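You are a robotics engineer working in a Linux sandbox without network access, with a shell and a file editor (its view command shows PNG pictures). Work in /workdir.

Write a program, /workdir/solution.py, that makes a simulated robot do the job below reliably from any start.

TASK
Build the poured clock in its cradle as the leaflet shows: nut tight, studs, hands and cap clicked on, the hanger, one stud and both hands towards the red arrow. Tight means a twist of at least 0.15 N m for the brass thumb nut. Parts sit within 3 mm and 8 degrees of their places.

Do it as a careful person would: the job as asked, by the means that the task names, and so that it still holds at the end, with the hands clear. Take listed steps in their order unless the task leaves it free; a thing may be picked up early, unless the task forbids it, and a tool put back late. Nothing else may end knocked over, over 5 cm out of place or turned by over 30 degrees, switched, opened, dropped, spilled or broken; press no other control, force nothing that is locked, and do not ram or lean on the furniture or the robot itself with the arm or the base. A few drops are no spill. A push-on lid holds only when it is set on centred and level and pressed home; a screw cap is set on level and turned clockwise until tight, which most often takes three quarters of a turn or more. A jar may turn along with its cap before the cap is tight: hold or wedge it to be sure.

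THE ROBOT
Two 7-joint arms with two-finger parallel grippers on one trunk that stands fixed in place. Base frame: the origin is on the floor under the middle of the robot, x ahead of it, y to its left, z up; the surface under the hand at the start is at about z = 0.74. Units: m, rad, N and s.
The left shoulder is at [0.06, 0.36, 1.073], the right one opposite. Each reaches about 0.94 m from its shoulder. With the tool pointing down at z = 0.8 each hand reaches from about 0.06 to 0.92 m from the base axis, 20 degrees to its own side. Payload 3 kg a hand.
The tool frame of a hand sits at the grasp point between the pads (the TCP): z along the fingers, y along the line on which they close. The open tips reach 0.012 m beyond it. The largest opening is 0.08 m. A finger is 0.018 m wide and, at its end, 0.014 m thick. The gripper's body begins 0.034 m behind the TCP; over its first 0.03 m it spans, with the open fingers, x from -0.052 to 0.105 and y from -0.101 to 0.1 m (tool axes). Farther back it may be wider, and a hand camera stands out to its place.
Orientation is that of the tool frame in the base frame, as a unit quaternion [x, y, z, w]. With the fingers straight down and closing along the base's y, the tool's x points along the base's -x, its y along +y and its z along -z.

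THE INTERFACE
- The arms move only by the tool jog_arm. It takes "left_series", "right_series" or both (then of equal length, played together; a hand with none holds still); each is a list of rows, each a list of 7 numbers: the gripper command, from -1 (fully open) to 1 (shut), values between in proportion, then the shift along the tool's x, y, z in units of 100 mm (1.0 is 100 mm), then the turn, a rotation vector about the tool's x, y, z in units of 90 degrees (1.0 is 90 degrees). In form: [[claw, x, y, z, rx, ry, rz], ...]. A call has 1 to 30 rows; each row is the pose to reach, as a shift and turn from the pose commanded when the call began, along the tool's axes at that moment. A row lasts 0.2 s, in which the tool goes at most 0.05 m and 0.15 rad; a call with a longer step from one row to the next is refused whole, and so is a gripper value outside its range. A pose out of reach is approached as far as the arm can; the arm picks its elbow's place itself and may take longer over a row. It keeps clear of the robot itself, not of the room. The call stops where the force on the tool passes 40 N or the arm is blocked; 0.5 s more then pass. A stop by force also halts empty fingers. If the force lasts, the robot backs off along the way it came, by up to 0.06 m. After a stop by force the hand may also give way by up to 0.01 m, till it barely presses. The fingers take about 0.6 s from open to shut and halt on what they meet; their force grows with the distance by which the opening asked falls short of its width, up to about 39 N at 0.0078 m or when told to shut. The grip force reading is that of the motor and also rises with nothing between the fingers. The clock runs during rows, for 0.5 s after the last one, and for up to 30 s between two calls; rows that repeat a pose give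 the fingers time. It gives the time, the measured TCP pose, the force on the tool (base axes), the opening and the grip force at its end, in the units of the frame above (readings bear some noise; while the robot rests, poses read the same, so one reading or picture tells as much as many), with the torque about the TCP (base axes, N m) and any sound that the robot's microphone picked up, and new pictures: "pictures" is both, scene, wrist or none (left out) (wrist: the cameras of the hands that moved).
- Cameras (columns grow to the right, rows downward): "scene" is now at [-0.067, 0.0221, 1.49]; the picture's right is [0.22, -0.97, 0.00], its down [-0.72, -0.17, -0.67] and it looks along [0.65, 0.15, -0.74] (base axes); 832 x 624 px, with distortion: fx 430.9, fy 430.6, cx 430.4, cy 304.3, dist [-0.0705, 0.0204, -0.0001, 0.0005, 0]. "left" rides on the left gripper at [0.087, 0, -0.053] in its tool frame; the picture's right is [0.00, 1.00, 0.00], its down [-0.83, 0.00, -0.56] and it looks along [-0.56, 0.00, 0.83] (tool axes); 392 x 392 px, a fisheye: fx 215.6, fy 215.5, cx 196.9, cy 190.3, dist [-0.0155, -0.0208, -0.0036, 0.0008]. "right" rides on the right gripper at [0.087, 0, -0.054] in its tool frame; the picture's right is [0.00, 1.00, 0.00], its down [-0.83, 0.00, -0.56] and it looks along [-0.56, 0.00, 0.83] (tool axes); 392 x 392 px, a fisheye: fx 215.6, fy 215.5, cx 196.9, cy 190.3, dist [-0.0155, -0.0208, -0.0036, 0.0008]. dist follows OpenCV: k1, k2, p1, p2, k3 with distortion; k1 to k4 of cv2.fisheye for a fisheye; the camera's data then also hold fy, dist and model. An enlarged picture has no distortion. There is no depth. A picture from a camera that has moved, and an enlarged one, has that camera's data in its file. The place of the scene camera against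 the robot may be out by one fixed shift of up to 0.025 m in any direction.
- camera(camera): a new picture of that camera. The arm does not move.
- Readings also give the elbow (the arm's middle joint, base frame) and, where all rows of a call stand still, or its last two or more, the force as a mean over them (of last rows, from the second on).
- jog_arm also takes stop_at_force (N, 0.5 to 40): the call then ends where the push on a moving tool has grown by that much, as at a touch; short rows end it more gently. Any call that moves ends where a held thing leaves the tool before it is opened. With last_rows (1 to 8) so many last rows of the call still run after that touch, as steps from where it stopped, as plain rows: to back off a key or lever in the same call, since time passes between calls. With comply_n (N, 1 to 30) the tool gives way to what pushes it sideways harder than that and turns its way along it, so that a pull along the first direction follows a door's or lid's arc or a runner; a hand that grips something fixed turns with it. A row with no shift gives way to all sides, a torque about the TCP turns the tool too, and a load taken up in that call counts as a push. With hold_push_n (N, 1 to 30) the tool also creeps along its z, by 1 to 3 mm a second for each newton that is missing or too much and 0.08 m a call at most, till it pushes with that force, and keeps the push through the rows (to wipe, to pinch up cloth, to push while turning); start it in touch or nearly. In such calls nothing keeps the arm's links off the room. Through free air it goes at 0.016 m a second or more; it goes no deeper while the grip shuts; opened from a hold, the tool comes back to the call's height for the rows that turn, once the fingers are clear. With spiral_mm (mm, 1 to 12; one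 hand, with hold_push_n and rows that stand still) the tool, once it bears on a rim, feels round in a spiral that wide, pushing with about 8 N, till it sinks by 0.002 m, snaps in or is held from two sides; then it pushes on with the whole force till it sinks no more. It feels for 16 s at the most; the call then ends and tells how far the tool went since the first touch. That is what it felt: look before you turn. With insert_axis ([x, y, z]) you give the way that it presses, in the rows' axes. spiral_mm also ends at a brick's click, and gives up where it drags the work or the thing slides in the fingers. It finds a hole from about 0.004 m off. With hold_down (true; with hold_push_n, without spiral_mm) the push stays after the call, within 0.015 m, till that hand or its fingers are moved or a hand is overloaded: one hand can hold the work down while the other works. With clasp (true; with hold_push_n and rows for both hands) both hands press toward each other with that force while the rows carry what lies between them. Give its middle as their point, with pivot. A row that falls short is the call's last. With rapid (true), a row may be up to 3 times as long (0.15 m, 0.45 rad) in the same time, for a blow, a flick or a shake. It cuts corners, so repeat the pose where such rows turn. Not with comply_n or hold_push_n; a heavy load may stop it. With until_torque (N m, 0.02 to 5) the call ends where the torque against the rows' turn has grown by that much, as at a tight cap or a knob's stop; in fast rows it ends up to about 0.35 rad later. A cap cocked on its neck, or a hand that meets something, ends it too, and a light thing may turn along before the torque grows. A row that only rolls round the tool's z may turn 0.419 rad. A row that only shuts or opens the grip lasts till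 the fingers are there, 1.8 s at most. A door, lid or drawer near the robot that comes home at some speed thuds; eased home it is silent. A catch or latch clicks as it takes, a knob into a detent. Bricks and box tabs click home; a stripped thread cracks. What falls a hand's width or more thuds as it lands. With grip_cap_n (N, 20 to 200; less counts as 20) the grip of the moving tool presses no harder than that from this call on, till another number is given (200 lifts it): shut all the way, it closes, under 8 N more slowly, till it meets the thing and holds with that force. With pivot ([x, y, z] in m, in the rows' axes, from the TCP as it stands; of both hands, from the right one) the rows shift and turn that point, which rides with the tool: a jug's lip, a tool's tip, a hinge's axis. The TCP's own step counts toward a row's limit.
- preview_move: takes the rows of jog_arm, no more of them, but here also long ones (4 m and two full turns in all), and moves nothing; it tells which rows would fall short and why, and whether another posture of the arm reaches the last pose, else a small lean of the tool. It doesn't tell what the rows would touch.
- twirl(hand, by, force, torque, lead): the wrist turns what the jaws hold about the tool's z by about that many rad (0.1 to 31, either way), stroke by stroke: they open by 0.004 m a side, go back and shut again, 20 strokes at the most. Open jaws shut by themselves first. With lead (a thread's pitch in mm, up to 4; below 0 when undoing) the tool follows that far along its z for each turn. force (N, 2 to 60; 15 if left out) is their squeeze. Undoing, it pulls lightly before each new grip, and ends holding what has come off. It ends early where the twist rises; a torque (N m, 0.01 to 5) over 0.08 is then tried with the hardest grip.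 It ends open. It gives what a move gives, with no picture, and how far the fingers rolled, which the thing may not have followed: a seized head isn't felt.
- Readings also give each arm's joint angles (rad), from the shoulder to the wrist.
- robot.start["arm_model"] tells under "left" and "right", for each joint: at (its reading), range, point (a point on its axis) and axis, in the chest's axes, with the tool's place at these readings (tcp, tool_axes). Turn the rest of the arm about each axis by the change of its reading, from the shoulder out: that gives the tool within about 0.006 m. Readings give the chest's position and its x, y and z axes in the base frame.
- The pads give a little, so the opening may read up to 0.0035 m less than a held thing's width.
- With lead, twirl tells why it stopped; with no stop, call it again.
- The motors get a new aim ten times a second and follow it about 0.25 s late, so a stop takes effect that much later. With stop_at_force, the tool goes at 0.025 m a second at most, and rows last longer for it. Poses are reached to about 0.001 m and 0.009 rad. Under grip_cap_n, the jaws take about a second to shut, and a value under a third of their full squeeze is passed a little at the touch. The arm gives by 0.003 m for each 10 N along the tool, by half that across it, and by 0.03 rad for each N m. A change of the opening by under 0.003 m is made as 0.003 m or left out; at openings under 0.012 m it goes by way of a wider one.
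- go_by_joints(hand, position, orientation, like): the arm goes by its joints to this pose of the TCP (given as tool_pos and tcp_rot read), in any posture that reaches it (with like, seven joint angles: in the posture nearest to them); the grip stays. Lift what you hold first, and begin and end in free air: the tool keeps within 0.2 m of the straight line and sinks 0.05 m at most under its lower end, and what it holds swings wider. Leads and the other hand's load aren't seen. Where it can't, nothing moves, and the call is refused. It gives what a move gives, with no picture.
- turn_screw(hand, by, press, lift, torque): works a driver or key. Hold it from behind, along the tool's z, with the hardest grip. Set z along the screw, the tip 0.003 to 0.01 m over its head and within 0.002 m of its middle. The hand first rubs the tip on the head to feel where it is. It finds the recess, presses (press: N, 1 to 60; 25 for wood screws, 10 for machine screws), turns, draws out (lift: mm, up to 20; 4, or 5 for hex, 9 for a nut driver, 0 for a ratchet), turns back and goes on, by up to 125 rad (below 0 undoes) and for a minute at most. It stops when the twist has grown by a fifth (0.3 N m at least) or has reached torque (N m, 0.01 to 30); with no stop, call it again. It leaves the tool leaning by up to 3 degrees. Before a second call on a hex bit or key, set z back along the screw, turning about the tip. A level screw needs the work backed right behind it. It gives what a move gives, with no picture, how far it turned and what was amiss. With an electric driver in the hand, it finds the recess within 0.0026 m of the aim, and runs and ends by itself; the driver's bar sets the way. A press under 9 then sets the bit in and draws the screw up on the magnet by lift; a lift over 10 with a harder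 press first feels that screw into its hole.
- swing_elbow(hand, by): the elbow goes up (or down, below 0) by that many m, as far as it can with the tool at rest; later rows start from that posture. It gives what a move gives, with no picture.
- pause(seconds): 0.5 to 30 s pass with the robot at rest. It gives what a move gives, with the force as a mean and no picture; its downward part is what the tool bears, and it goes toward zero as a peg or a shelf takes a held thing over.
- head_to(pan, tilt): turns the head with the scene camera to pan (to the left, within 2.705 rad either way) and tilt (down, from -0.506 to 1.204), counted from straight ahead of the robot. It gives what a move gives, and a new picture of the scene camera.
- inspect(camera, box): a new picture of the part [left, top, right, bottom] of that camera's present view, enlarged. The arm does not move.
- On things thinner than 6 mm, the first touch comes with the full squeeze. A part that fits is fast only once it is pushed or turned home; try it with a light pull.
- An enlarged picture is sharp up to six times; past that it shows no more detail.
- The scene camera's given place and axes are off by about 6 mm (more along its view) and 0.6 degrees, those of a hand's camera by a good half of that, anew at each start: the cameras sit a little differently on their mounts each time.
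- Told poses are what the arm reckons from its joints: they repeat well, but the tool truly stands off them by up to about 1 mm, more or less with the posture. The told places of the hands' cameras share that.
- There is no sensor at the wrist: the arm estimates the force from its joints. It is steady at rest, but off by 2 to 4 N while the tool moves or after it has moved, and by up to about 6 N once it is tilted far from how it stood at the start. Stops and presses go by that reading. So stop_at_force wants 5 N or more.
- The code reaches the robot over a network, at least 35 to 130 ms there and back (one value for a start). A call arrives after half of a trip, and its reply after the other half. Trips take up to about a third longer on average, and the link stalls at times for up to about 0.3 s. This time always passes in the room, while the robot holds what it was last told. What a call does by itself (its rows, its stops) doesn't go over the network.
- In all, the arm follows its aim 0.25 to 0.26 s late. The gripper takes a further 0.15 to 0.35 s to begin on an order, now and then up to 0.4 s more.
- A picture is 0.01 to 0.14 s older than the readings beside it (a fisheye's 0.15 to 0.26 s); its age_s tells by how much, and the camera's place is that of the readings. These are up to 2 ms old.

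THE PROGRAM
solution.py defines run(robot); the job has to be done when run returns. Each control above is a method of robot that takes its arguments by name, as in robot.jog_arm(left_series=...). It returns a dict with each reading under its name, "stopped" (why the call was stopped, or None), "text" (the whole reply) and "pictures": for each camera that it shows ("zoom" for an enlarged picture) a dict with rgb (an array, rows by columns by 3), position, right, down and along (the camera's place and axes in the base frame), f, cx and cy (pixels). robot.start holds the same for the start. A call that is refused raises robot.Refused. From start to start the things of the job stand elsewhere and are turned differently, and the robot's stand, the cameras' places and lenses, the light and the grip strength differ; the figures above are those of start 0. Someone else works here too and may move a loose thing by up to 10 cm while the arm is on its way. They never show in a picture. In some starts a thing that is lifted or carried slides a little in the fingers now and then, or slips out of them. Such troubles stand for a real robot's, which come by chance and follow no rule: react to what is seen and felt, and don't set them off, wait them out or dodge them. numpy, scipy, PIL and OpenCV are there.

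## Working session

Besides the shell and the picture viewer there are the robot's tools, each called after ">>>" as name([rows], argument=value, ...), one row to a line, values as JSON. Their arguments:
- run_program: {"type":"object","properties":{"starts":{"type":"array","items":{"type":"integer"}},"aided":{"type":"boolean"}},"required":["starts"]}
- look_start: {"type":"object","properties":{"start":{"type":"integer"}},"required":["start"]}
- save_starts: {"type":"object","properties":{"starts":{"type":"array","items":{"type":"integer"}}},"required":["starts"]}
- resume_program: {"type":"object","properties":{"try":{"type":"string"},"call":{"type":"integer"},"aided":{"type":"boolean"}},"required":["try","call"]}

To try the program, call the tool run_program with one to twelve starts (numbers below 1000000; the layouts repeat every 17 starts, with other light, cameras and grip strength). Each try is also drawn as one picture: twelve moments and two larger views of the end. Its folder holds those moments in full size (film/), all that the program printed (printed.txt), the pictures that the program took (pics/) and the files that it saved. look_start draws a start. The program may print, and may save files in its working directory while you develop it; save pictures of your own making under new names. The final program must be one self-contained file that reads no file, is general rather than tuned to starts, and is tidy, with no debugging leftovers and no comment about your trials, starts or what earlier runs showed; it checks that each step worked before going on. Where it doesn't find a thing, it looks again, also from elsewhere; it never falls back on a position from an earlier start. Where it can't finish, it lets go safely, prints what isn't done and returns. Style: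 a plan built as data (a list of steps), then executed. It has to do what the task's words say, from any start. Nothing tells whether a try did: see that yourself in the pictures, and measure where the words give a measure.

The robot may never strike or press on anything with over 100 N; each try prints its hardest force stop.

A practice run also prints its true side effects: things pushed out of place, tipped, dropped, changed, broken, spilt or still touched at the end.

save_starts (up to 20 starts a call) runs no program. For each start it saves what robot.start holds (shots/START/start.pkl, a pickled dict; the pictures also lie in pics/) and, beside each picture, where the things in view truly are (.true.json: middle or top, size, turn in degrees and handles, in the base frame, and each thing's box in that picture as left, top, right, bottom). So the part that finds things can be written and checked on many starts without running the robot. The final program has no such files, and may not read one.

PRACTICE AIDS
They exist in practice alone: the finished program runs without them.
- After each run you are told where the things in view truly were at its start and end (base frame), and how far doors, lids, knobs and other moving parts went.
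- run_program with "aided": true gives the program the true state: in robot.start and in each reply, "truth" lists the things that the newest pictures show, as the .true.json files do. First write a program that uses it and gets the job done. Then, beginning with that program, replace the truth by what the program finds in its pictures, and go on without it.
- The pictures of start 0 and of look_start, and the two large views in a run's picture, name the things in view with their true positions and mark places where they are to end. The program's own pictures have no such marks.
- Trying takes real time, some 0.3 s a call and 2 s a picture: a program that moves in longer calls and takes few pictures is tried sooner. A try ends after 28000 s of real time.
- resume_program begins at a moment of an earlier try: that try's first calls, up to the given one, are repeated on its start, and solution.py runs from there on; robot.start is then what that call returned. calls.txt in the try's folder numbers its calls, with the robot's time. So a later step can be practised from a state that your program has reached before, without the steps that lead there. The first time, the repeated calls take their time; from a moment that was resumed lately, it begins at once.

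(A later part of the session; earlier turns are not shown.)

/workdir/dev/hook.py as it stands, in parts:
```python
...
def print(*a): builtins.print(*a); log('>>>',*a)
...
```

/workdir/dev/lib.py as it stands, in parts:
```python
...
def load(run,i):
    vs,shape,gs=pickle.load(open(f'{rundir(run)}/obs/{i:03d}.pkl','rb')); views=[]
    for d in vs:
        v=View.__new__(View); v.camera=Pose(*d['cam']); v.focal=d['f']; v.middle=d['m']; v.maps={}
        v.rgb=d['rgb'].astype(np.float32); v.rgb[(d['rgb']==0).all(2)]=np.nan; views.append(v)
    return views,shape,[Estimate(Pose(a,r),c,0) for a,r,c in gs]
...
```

View /tmp/m.png

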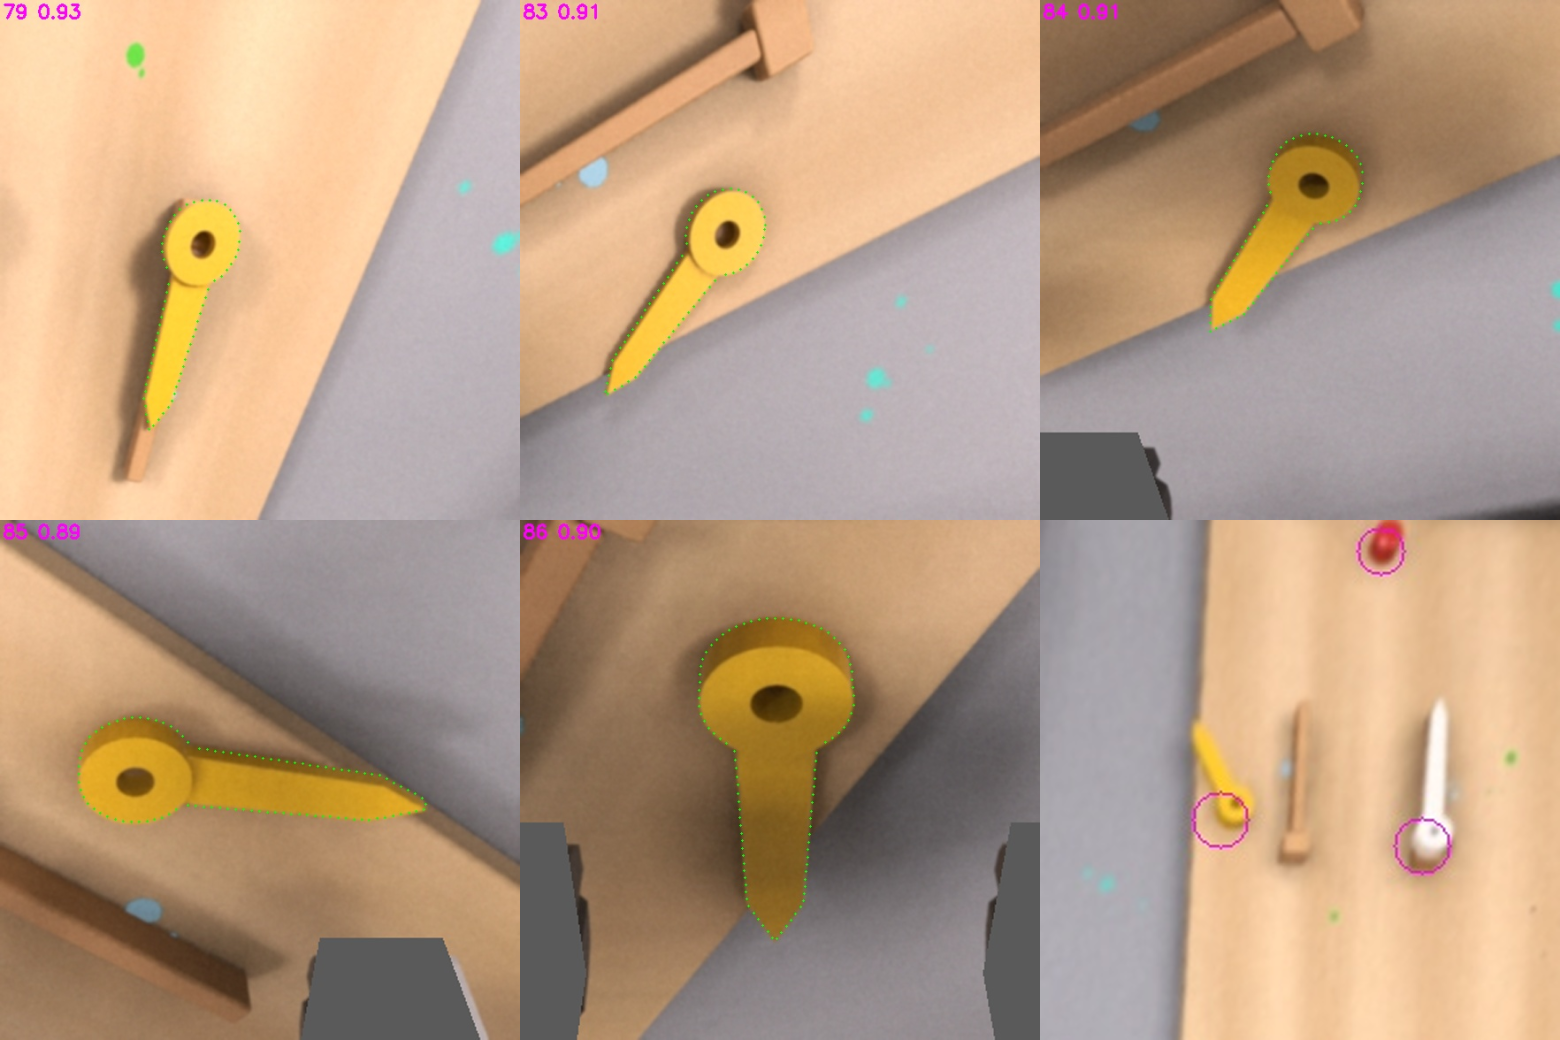

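```bash
cd /workdir; python3 - <<'E'
import cv2
im=cv2.imread('runs/047_start111/obs/survey0008.jpg'); cv2.imwrite('/tmp/m.png',im[100:720])
E
python3 -c "
import json,glob
f=sorted(glob.glob('shots/*/pics/000_scene.true.json'))[0]; print(f)
for t in (lambda d: d if isinstance(d,list) else d.get('things',d))(json.load(open(f))): print(t)
" | cut -c1-260
```

```text
shots/0/pics/000_scene.true.json
{'name': 'clock cradle', 'centre': [0.697, 0.156, 0.763], 'size': [0.2, 0.23, 0.046], 'yaw': 82.0, 'tilt': 0, 'foot_top_z': [0.74, 0.786], 'box': [381, 229, 488, 312]}
{'name': 'black clock movement', 'centre': [0.519, 0.473, 0.773], 'size': [0.056, 0.074, 0.048], 'yaw': 141.0, 'tilt': 0, 'foot_top_z': [0.749, 0.796], 'box': [271, 281, 303, 309]}
{'name': 'poured clock face', 'centre': [0.715, 0.483, 0.782], 'size': [0.17, 0.17, 0.006], 'yaw': -91.0, 'tilt': 0, 'foot_top_z': [0.779, 0.785], 'box': [281, 215, 349, 259]}
{'name': 'brass thumb nut', 'centre': [0.518, -0.181, 0.749], 'size': [0.023, 0.023, 0.009], 'yaw': -162.0, 'tilt': 26, 'foot_top_z': [0.739, 0.759], 'box': [568, 344, 580, 355]}
{'name': 'brass hour stud', 'centre': [0.682, -0.274, 0.747], 'size': [0.013, 0.013, 0.014], 'yaw': 53.0, 'tilt': 0, 'foot_top_z': [0.74, 0.754], 'box': [611, 298, 617, 304]}
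{'name': 'brass hour stud', 'centre': [0.643, -0.219, 0.756], 'size': [0.013, 0.013, 0.014], 'yaw': 173.0, 'tilt': 0, 'foot_top_z': [0.749, 0.763], 'box': [588, 303, 595, 310]}
{'name': 'brass hour stud', 'centre': [0.749, -0.214, 0.756], 'size': [0.013, 0.013, 0.014], 'yaw': 124.0, 'tilt': 0, 'foot_top_z': [0.749, 0.763], 'box': [585, 272, 592, 278]}
{'name': 'brass hour stud', 'centre': [0.65, -0.114, 0.756], 'size': [0.013, 0.013, 0.014], 'yaw': -118.0, 'tilt': 0, 'foot_top_z': [0.749, 0.763], 'box': [542, 294, 549, 300]}
{'name': 'short yellow hand', 'centre': [0.64, -0.085, 0.759], 'size': [0.016, 0.052, 0.004], 'yaw': -90.0, 'tilt': 0, 'foot_top_z': [0.757, 0.761], 'box': [529, 290, 536, 307]}
{'name': 'long white hand', 'centre': [0.649, -0.145, 0.759], 'size': [0.016, 0.07, 0.004], 'yaw': -90.0, 'tilt': 0, 'foot_top_z': [0.757, 0.761], 'box': [555, 288, 562, 311]}
{'name': 'red centre cap', 'centre': [0.696, -0.203, 0.753], 'size': [0.013, 0.013, 0.009], 'yaw': -131.0, 'tilt': 0, 'foot_top_z': [0.749, 0.758], 'box': [581, 288, 587, 294]}
{'name': 'clock face board', 'centre': [0.665, 0.485, 0.759], 'size': [0.22, 0.3, 0.039], 'yaw': -91.0, 'tilt': 0, 'foot_top_z': [0.74, 0.779], 'box': [242, 217, 370, 310]}
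{'name': 'clock hand board', 'centre': [0.678, -0.15, 0.749], 'size': [0.22, 0.3, 0.019], 'yaw': -90.0, 'tilt': 0, 'foot_top_z': [0.74, 0.759], 'box': [508, 247, 610, 355]}
```

View /tmp/m.png

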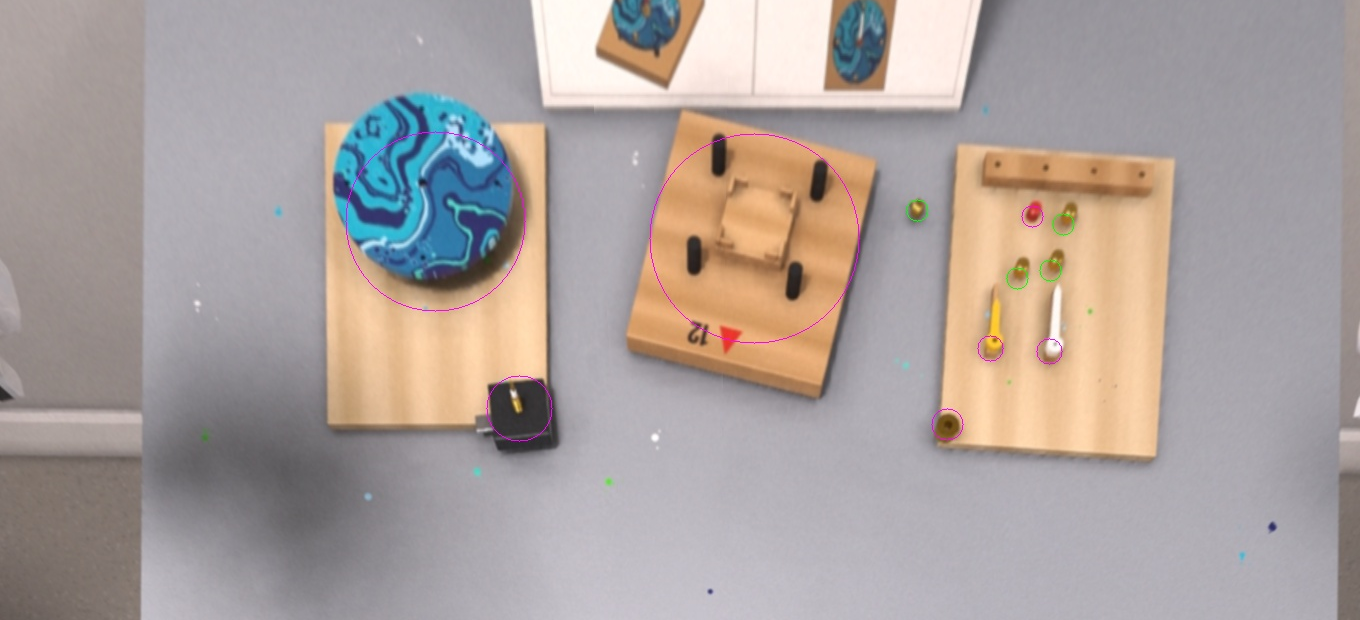

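```bash
cd /workdir; for d in runs/0[3-4]*; do [ -f $d/log.txt ] || continue; grep -n -B2 -A3 "left the tool;" $d/log.txt | awk -v d=$d '/left the tool;/{print d, prev} {prev=$0} />>>/{print "      " $0}' | cut -c1-170; done | sed 's/runs\///; s/  */ /g' | tail -70; grep -h ">>>" runs/04[4-7]*/log.txt | sed 's/.*: //' | sort | uniq -c | sort -rn
```

```text
 280->>> Not done: second stud clicked in; third stud clicked in; fourth stud clicked in; yellow hand clicked on, to the arrow; white hand clicked on, to the arrow; 
035_start2 281-273 728s rise<recover l [727.5 165.2 846. ] hd 78 ln 70 rl -0 F[1. 2. 1.] w11.6 
038_start3 196-199 541s travel<sight r [717.7 -95. 870.2] hd 66 ln 0 rl 0 F[-2. -3. 2.] w0.0 stopped in row 11 (right hand): the held thing left the tool thud J[ 0
038_start3 197: !! stopped in row 11 (right hand): the held thing left the tool; the commanded pose is now the measured one
 198:>>> first stud clicked in: the right arm was stopped: stopped in row 11 (right hand): the held thing left the tool; the commanded pose is now the measured one
040_start6 30-32 63s grip<pick l [541.4 282.5 765.4] hd -14 ln -0 rl 1 F[-1. -0. 4.] w55.3 
040_start6 31:33 65s rise<pick l [541.2 282.8 795.1] hd -14 ln -0 rl 1 F[-2. -1. 1.] w45.2 stopped in row 4 (left hand): the held thing left the tool; 
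040_start6 32: !! stopped in row 4 (left hand): the held thing left the tool; the commanded pose is now the measured one
 33:>>> movement into the nest, hanger to the arrow: the left arm was stopped: stopped in row 4 (left hand): the held thing left the tool; the commanded pose is now 
041_start13 297-295 698s rise<pick r [ 765.2 -164.3 797.6] hd -15 ln -5 rl -0 F[-1. 1. -3.] w11.7 
041_start13 298:296 699s travel<sight r [ 763.5 -143.3 870.4] hd -6 ln -5 rl -0 F[-0. 2. -1.] w0.0 stopped in row 5 (right hand): the held thing left the tool; J[
 300->>> third stud clicked in: the stud has slipped out of the fingers
041_start13 360-355 804s rise<pick r [ 718.3 -335.3 797.6] hd -0 ln -0 rl 0 F[ 0. 2. -2.] w11.7 
041_start13 361:356 806s travel<sight r [ 714.7 -203.4 870.3] hd 41 ln 0 rl 0 F[-2. -0. -2.] w0.0 stopped in row 9 (right hand): the held thing left the tool; thud 
 363->>> fourth stud clicked in: the stud has slipped out of the fingers
041_start6 98-100 208s rise<pick r [ 394.4 -247.1 785.2] hd 15 ln 0 rl 0 F[-3. -2. -1.] w21.5 
041_start6 99:101 210s travel<sight r [ 576.6 -150.4 834.7] hd 71 ln -0 rl 0 F[-3. 0. -0.] w0.0 stopped in row 9 (right hand): the held thing left the tool; J[ 0.
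 101->>> nut tight, a stud hole to the arrow: the nut has slipped out of the fingers
047_start102 105-108 200s rise<pick l [ 514.9 -180.6 789.5] hd 3 ln -25 rl -0 F[ 1. -0. -0.] w21.4 
047_start102 106:109 202s travel<sight l [617.9 -59.7 826.4] hd 24 ln -15 rl -2 F[ 0. -0. -0.] w0.0 stopped in row 7 (left hand): the held thing left the tool; J[ 
 108->>> nut tight, a stud hole to the arrow: the nut has slipped out of the fingers
047_start111 359-354 814s rise<pick r [ 609. -296.5 798.8] hd -3 ln 0 rl -0 F[ 0. 0. -2.] w14.9 
047_start111 360:355 815s travel<sight r [ 646.3 -238.5 819.3] hd 22 ln 1 rl -0 F[1. 0. 2.] w0.0 stopped in row 5 (right hand): the held thing left the tool; J[ 0.
 362->>> yellow hand clicked on, to the arrow: the yellow hand has slipped out of the fingers
     16 >>> The clock is built.
      7 the place of the yellow hand is not where it was
      7 the cap is not in its place
      6 something is in the way at the yellow hand
      3 yellow hand clicked on, to the arrow; white hand clicked on, to the arrow; cap clicked on
      3 the movement is not where it was seen
      3 the face has turned away from the arrow
      3 no yellow hand is to be found
      2 there is no way to take the yellow hand
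      1 the yellow hand is not where it was seen
      1 the yellow hand is not in its place
      1 the yellow hand has slipped out of the fingers
      1 the stud is not where it was seen
      1 the place of the movement is not where it was
      1 the nut is not where it was seen
      1 the nut has slipped out of the fingers
      1 the left arm fell short
      1 the cap is not where it was seen
      1 cap clicked on
      1 >>> F[0. 0. 4.] M[-0.01  0.16 -0.05] Mo/F 39 tip [ 0.7 -0.2  0.5] roll -2.9  
      1 >>> F[-4.  3. 22.] M[-0.22  1.15 -0.1 ] Mo/F 53 tip [ 1.  -0.5 -0.9] roll -4.2 snap 
      1 >>> F[-2.  2. 23.] M[-0.1   1.12 -0.13] Mo/F 49 tip [ 0.7 -0.  -1.2] roll -4.2 snap 
      1 >>> F[-2.  2. 20.] M[-0.15  0.94 -0.07] Mo/F 49 tip [ 1.1 -0.5 -0.4] roll -4.0  
      1 >>> F[-2.  2.  8.] M[-0.02  0.35 -0.11] Mo/F 41 tip [ 0.9 -0.4  0.3] roll -3.3  
      1 >>> F[-2.  1. 21.] M[-0.1   0.97 -0.11] Mo/F 47 tip [ 1.1  0.  -0.4] roll -4.2  
      1 >>> F[-2.  1. 16.] M[-0.1   0.7  -0.08] Mo/F 44 tip [ 0.9 -0.3 -0.1] roll -3.8  
      1 >>> F[-2.  1.  8.] M[-0.01  0.45 -0.11] Mo/F 53 tip [ 1.  -0.5  0.4] roll -3.3  
      1 >>> F[-1.  2. 12.] M[-0.04  0.6  -0.13] Mo/F 49 tip [ 1.  -0.6  0.2] roll -3.5  
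      1 >>> F[-1.  2. 12.] M[-0.03  0.54 -0.14] Mo/F 43 tip [ 0.8 -0.5  0.1] roll -3.5  
      1 >>> F[-1.  1. 16.] M[-0.12  0.82 -0.06] Mo/F 52 tip [ 1.2 -0.6  0.2] roll -3.8  
      1 >>> F[-0.  1.  5.] M[-0.01  0.24 -0.04] Mo/F 52 tip [ 0.9 -0.4  0.5] roll -3.0  
```

```bash
cd /workdir; grep -n "survey\|>>>" runs/047_start8/log.txt | grep -v "park<\|travel<" | cut -c1-200; ls runs/047_start8/obs | grep survey | tr '\n' ' '; python3 - <<'E'
import cv2,glob,numpy as np
s=sorted(glob.glob('runs/047_start8/obs/survey*'))
im=cv2.imread(s[6]); cv2.imwrite('/tmp/m.png',im)
E
```

```text
7:   survey cra:[779 85] mov:[530 333] fac:[769 411] nut:[613 -146] stu:[887 -112],[804 -294],[722 -98],[917 -142] yel:[688 -133] whi:[690 -194] cap:[774 -158]
14:   survey cra:[754 94] mov:[509 339] fac:[743 417] nut:[593 -132] stu:[861 -98],[699 -85],[780 -277],[889 -128] yel:[666 -120] whi:[669 -180] cap:[751 -144]
16:   survey cra:[754 94] mov:[509 339] fac:[743 416] nut:[593 -132] stu:[861 -98],[699 -85],[779 -277],[889 -128] yel:[666 -120] whi:[669 -180] cap:[751 -144]
20:>>> movement into the nest, hanger to the arrow: the movement is not where it was seen
24:   survey cra:[754 94] mov:[460 282] fac:[743 416] nut:[593 -132] stu:[861 -98],[699 -85],[780 -278],[889 -128] yel:[666 -120] whi:[669 -180] cap:[751 -144]
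57:   survey cra:[755 94] mov:[792 99] fac:[744 415] nut:[594 -131] stu:[860 -97],[700 -83],[889 -126] yel:[667 -118] whi:[669 -178] cap:[751 -142]
84:   survey cra:[733 101] fac:[760 97] nut:[593 -131] stu:[860 -97],[700 -84],[889 -127] yel:[666 -119] whi:[669 -178] cap:[751 -142]
164:   survey cra:[755 93] fac:[759 96] stu:[744 95],[862 -101],[700 -88],[890 -131],[780 -281] yel:[666 -123] whi:[669 -183] cap:[751 -147]
212:   survey cra:[755 93] fac:[759 96] stu:[744 95],[283 376],[862 -101],[891 -132],[780 -282],[283 343] yel:[666 -124] whi:[669 -184] cap:[751 -147]
216:>>> second stud clicked in: the left arm fell short
222:   survey cra:[755 93] fac:[759 96] stu:[743 94],[862 -101],[780 -282],[890 -132] yel:[666 -124] whi:[669 -184] cap:[752 -147]
267:   survey cra:[755 93] fac:[759 96] stu:[744 95],[863 -103],[892 -133] yel:[666 -124] whi:[669 -185] cap:[752 -148]
317:   survey cra:[755 93] fac:[759 96] stu:[744 94],[891 -132] yel:[666 -124] whi:[669 -184] cap:[751 -147]
345:   survey cra:[755 93] fac:[760 96] stu:[744 94],[459 3] yel:[665 -124] whi:[669 -184] cap:[751 -148]
392:   survey cra:[755 93] fac:[759 97] stu:[743 95] yel:[666 -123] whi:[669 -183] cap:[751 -147]
441:   survey cra:[754 93] fac:[759 95] yel:[754 101] whi:[668 -184] cap:[750 -147]
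485:   survey cra:[753 93] fac:[759 95] stu:[743 93] whi:[762 99] cap:[749 -147]
530:>>> The clock is built.
survey0007.jpg survey0016.jpg survey0018.jpg survey0027.jpg survey0059.jpg survey0088.jpg survey0168.jpg survey0214.jpg survey0223.jpg survey0266.jpg survey0313.jpg survey0339.jpg survey0385.jpg survey0432.jpg survey0474.jpg 
```

View /tmp/m.png

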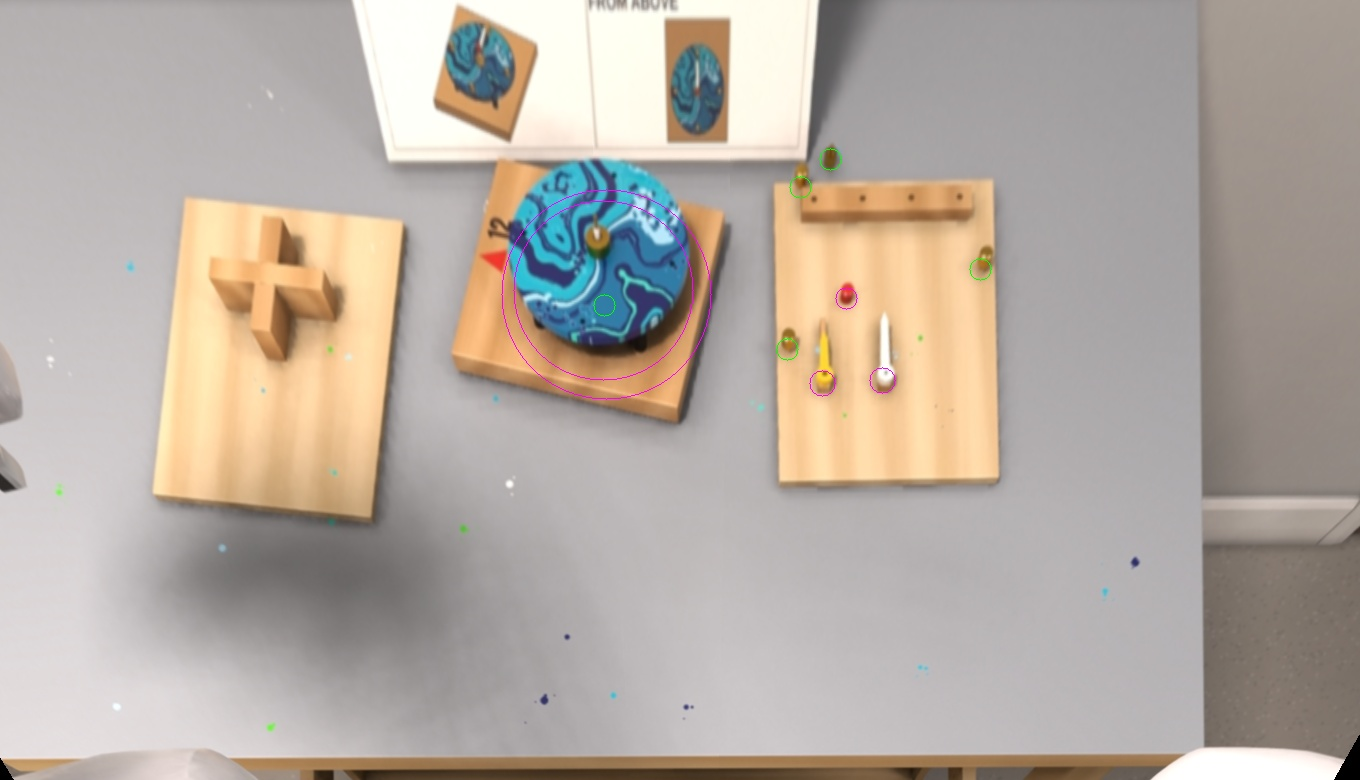

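```bash
cd /workdir; cat dev/t22.py | head -40; cat dev/ed.py; python3 - <<'E'
import cv2,glob,numpy as np
for d in sorted(glob.glob('runs/04[5-7]*')):
    s=sorted(glob.glob(d+'/obs/survey*'))
    if len(s)<3: continue
    im=cv2.imread(s[2]).astype(float)
    out=[]
    for c in (400,700,1000):
        col=im[640:,c-20:c+20].mean(1); w=col[:,2]/(col[:,0]+1)
        i=np.argmax(w>1.35); out.append(1049-640-i if w.max()>1.35 else None)
    print(d[5:],out,end=' | ')
E
```

```text
exec(open('/workdir/dev/lib.py').read())
import json
def surveys(pattern='*'):
    seen=set()
    for d in sorted(glob.glob('/workdir/runs/'+pattern),reverse=True):
        st=d.split('start')[-1]
        js=sorted(glob.glob(d+'/pics/*_scene.json'))
        if st in seen or len(js)<2: continue
        n=int(os.path.basename(js[1])[:3]); views=[]
        for k in (n+1,n+2):
            f=f'{d}/pics/{k:03d}_zoom'
            if not os.path.exists(f+'.json'): break
            p=json.load(open(f+'.json')); p['rgb']=cv2.imread(f+'.png')[...,::-1]
            if p['position'][2]>1.3: views.append(View(p))
        if len(views)==2 and n<20: seen.add(st); yield d,views
if __name__=='__main__':
  for d,views in surveys(sys.argv[1] if len(sys.argv)>1 else '*'):
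    S=Survey(views); rgb=np.fmax.reduce([v.sample(BENCH) for v in views]); w=S.things['white hand']
    print(os.path.basename(d),''.join(str(len(v)) for v in S.things.values()),np.nanmedian(rgb[150:300,500:800].reshape(-1,3),axis=0).round(),[ (p.at[:2].round(3),round(p.yaw/DEG)) for p in w],np.nanmax(rgb[cells(S.eye+(w[0](drum(4,4))-S.eye)*(S.eye[2]-BOARD)/(S.eye[2]-w[0].at[2]-0.004))],axis=0).round() if w else '')
def edit(f,*pairs):
    f='/workdir/src/'+f if '/' not in f else f
    s=open(f).read()
    for p in pairs:
        assert s.count(p[0])==1,(s.count(p[0]),p[0])
        if len(p)==2: s=s.replace(*p)
        else:
            i=s.index(p[0]); j=s.index(p[1],i); s=s[:i]+p[2]+s[j:]
    open(f,'w').write(s)
046_start1 [None, None, None] | 046_start14 [np.int64(294), np.int64(293), np.int64(291)] | 046_start15 [np.int64(339), np.int64(343), np.int64(347)] | 046_start16 [None, None, None] | 046_start2 [np.int64(285), np.int64(283), np.int64(282)] | 046_start3 [None, None, None] | 046_start4 [None, None, None] | 046_start8 [np.int64(293), np.int64(294), np.int64(295)] | 047_start102 [None, None, None] | 047_start103 [None, None, None] | 047_start104 [np.int64(292), np.int64(291), np.int64(291)] | 047_start105 [None, None, None] | 047_start107 [np.int64(287), np.int64(284), np.int64(282)] | 047_start108 [None, None, None] | 047_start109 [None, None, None] | 047_start111 [None, None, None] | 047_start112 [None, None, None] | 047_start15 [np.int64(339), np.int64(343), np.int64(347)] | 047_start4 [None, None, None] | 047_start8 [np.int64(293), np.int64(294), np.int64(295)] | 
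```

```bash
cd /workdir; for r in runs/04[67]*; do echo -n "${r#runs/}: "; grep "skew -\?[0-9]" $r/log.txt | awk '{printf "%s ", $2}'; echo; done; W=140 dev/lg 047_start108 3 3 | grep -v "obs\|survey" | sed -n 8,50p
```

```text
046_start1: -41.5 -2.0 -3.5 -4.5 -0.5 0.5 
046_start14: 9.5 -0.0 -0.0 
046_start15: 2.0 -1.0 1.0 
046_start16: -19.5 -6.5 -2.0 -1.5 
046_start2: -2.0 -1.0 1.5 
046_start3: -4.0 -0.5 1.0 
046_start4: -22.0 -5.5 -3.5 -2.5 -2.0 
046_start8: -24.5 -1.5 -3.5 -5.0 -1.0 -0.0 
047_start102: -10.5 0.0 -0.0 
047_start103: -31.5 0.5 -1.5 
047_start104: 1.5 -1.0 -0.0 
047_start105: -4.0 -0.5 -0.0 
047_start107: -13.5 -0.0 0.5 
047_start108: -15.5 -5.0 -3.0 -2.0 -4.0 -3.5 -2.0 -1.5 -3.0 
047_start109: -4.5 -1.0 -1.0 
047_start111: -8.0 -0.0 2.0 
047_start112: -15.5 -0.5 -1.5 
047_start15: 4.0 -0.5 -0.5 
047_start4: -24.0 -6.0 -2.5 -1.0 1.0 
047_start8: -21.0 0.0 1.5 
114 260s screw<fit_nut r [702.5 -71.5 811.4] hd 29 ln 0 rl -1 F[0,-1,-2] w34.6 rolled 6.301 M[0.15, 0.04, 0.16]
115 261s lower<screw r [702.4 -71.8 807.9] hd 29 ln 0 rl 0 F[-1,0,0] w34.6 
116 290s screw<fit_nut r [702.1 -71.1 807.8] hd 28 ln 0 rl 0 F[1,1,-1] w34.8 rolled 6.301 M[0.04, 0.2, 0.04]
117 291s lower<screw r [702.3 -72.2 808,] hd 28 ln 0 rl 0 F[-1,1,0] w34.8 
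118 321s screw<fit_nut r [701.9 -71.5 806.9] hd 26 ln -1 rl 0 F[0,-3,1] w34.8 rolled 6.301 M[0.4, 0.04, 0.1]
119 322s lower<screw r [702.2 -71.6 808,] hd 26 ln 0 rl 0 F[0,-2,0] w34.8 
120 351s screw<fit_nut r [702.7 -72.5 807.2] hd 24 ln 0 rl 0 F[0,-1,0] w34.8 rolled 6.301 M[0.07, 0.04, 0.08]
 skew -15.5 (clock y180.0)
130 367s lower<align_face r [703.8 -73.6 808.2] hd 16 ln 0 rl 0 F[-1,-1,1] w69.7 
131 369s lower<align_face r [703.8 -73.4 803.9] hd 16 ln 0 rl 0 F[0,-2,2] w69.7 TOUCH
132 371s align_face<fit_nut r [704.3 -72.9 803.9] hd 32 ln 0 rl 0 F[0,1,4] w69.9 
 skew -5.0 (clock y180.0)
141 384s lower<align_face r [703.4 -73.3 807.7] hd 22 ln 0 rl 0 F[2,2,3] w69.7 
142 386s lower<align_face r [703.8 -73.1 803.8] hd 22 ln 0 rl 0 F[0,1,2] w69.7 TOUCH
143 387s align_face<fit_nut r [704.2 -73.1 803.7] hd 26 ln 0 rl 0 F[0,1,5] w69.9 
 skew -3.0 (clock y180.0)
152 401s lower<align_face r [703.7 -72.8 807.9] hd 23 ln 0 rl 0 F[-1,-1,1] w69.7 
153 403s lower<align_face r [704.4 -72.5 803.7] hd 23 ln 0 rl 0 F[-1,0,5] w69.7 
154 404s align_face<fit_nut r [704.8 -72.1 803.7] hd 25 ln 0 rl 0 F[1,1,3] w69.7 
 skew -2.0 (clock y180.0)
167 422s lower<screw r [703.2 -72.6 813.6] hd 24 ln 0 rl 0 F[1,-1,0] w32.8 
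168 424s lower<screw r [703.5 -72.4 805.9] hd 24 ln 0 rl 0 F[1,1,2] w32.8 
169 454s screw<fit_nut r [703.6 -71.9 805.5] hd 23 ln 0 rl 0 F[0,0,1] w34.6 rolled 6.301 M[0.02, 0.05, 0.14]
170 455s lower<screw r [702.7 -72.9 805.4] hd 23 ln 0 rl 0 F[1,-1,1] w34.6 
171 493s screw<fit_nut r [703.4 -72.2 805.5] hd 21 ln 0 rl 0 F[1,-1,0] w34.6 the twist at the wrist rose to the torque asked for rolled 5.63
172 494s lower<screw r [702.7 -72.2 805.4] hd 21 ln 0 rl 0 F[1,-2,-2] w34.6 
173 506s screw<fit_nut r [702.6 -72.6 805.6] hd 14 ln 0 rl 0 F[1,0,2] w34.6 the twist at the wrist rose to the torque asked for rolled 0.035
 skew -4.0 (clock y180.0)
>>> nut tight, a stud hole to the arrow: the face has turned away from the arrow
202 555s lower<screw r [702.3 -72,812.9] hd 24 ln 0 rl 0 F[1,1,0] w32.5 
203 557s lower<screw r [702.6 -72,805.3] hd 24 ln 0 rl 0 F[0,2,0] w32.5 
204 590s screw<fit_nut r [702.7 -71.8 807.6] hd -156 ln 0 rl 0 F[2,0,1] w34.6 rolled -6.301 M[0.14, 0.09, 0.08]
 skew -3.5 (clock y180.0)
215 611s lower<align_face r [701.8 -72.6 808.3] hd 23 ln 0 rl 0 F[0,0,2] w69.7 
216 613s lower<align_face r [702.1 -71.5 803.7] hd 23 ln 0 rl 0 F[-1,-2,5] w69.7 
217 614s align_face<fit_nut r [702.5 -70.6 803.7] hd 25 ln 0 rl 0 F[0,0,5] w69.7 
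 skew -2.0 (clock y180.0)
226 628s lower<align_face r [701.4 -71.4 807.7] hd 24 ln 0 rl 0 F[1,1,1] w69.7 
227 630s lower<align_face r [701.5 -71.9 803.6] hd 23 ln 0 rl 0 F[0,1,2] w69.7 TOUCH
228 631s align_face<fit_nut r [702,-71.4 803.6] hd 25 ln 0 rl 0 F[-1,1,6] w69.7 
 skew -1.5 (clock y180.0)
241 649s lower<screw r [702.1 -71.6 813.9] hd 24 ln 0 rl 0 F[1,1,2] w33.0 
242 651s lower<screw r [702.5 -71.7 805.4] hd 24 ln 0 rl 0 F[2,1,0] w33.0 
```

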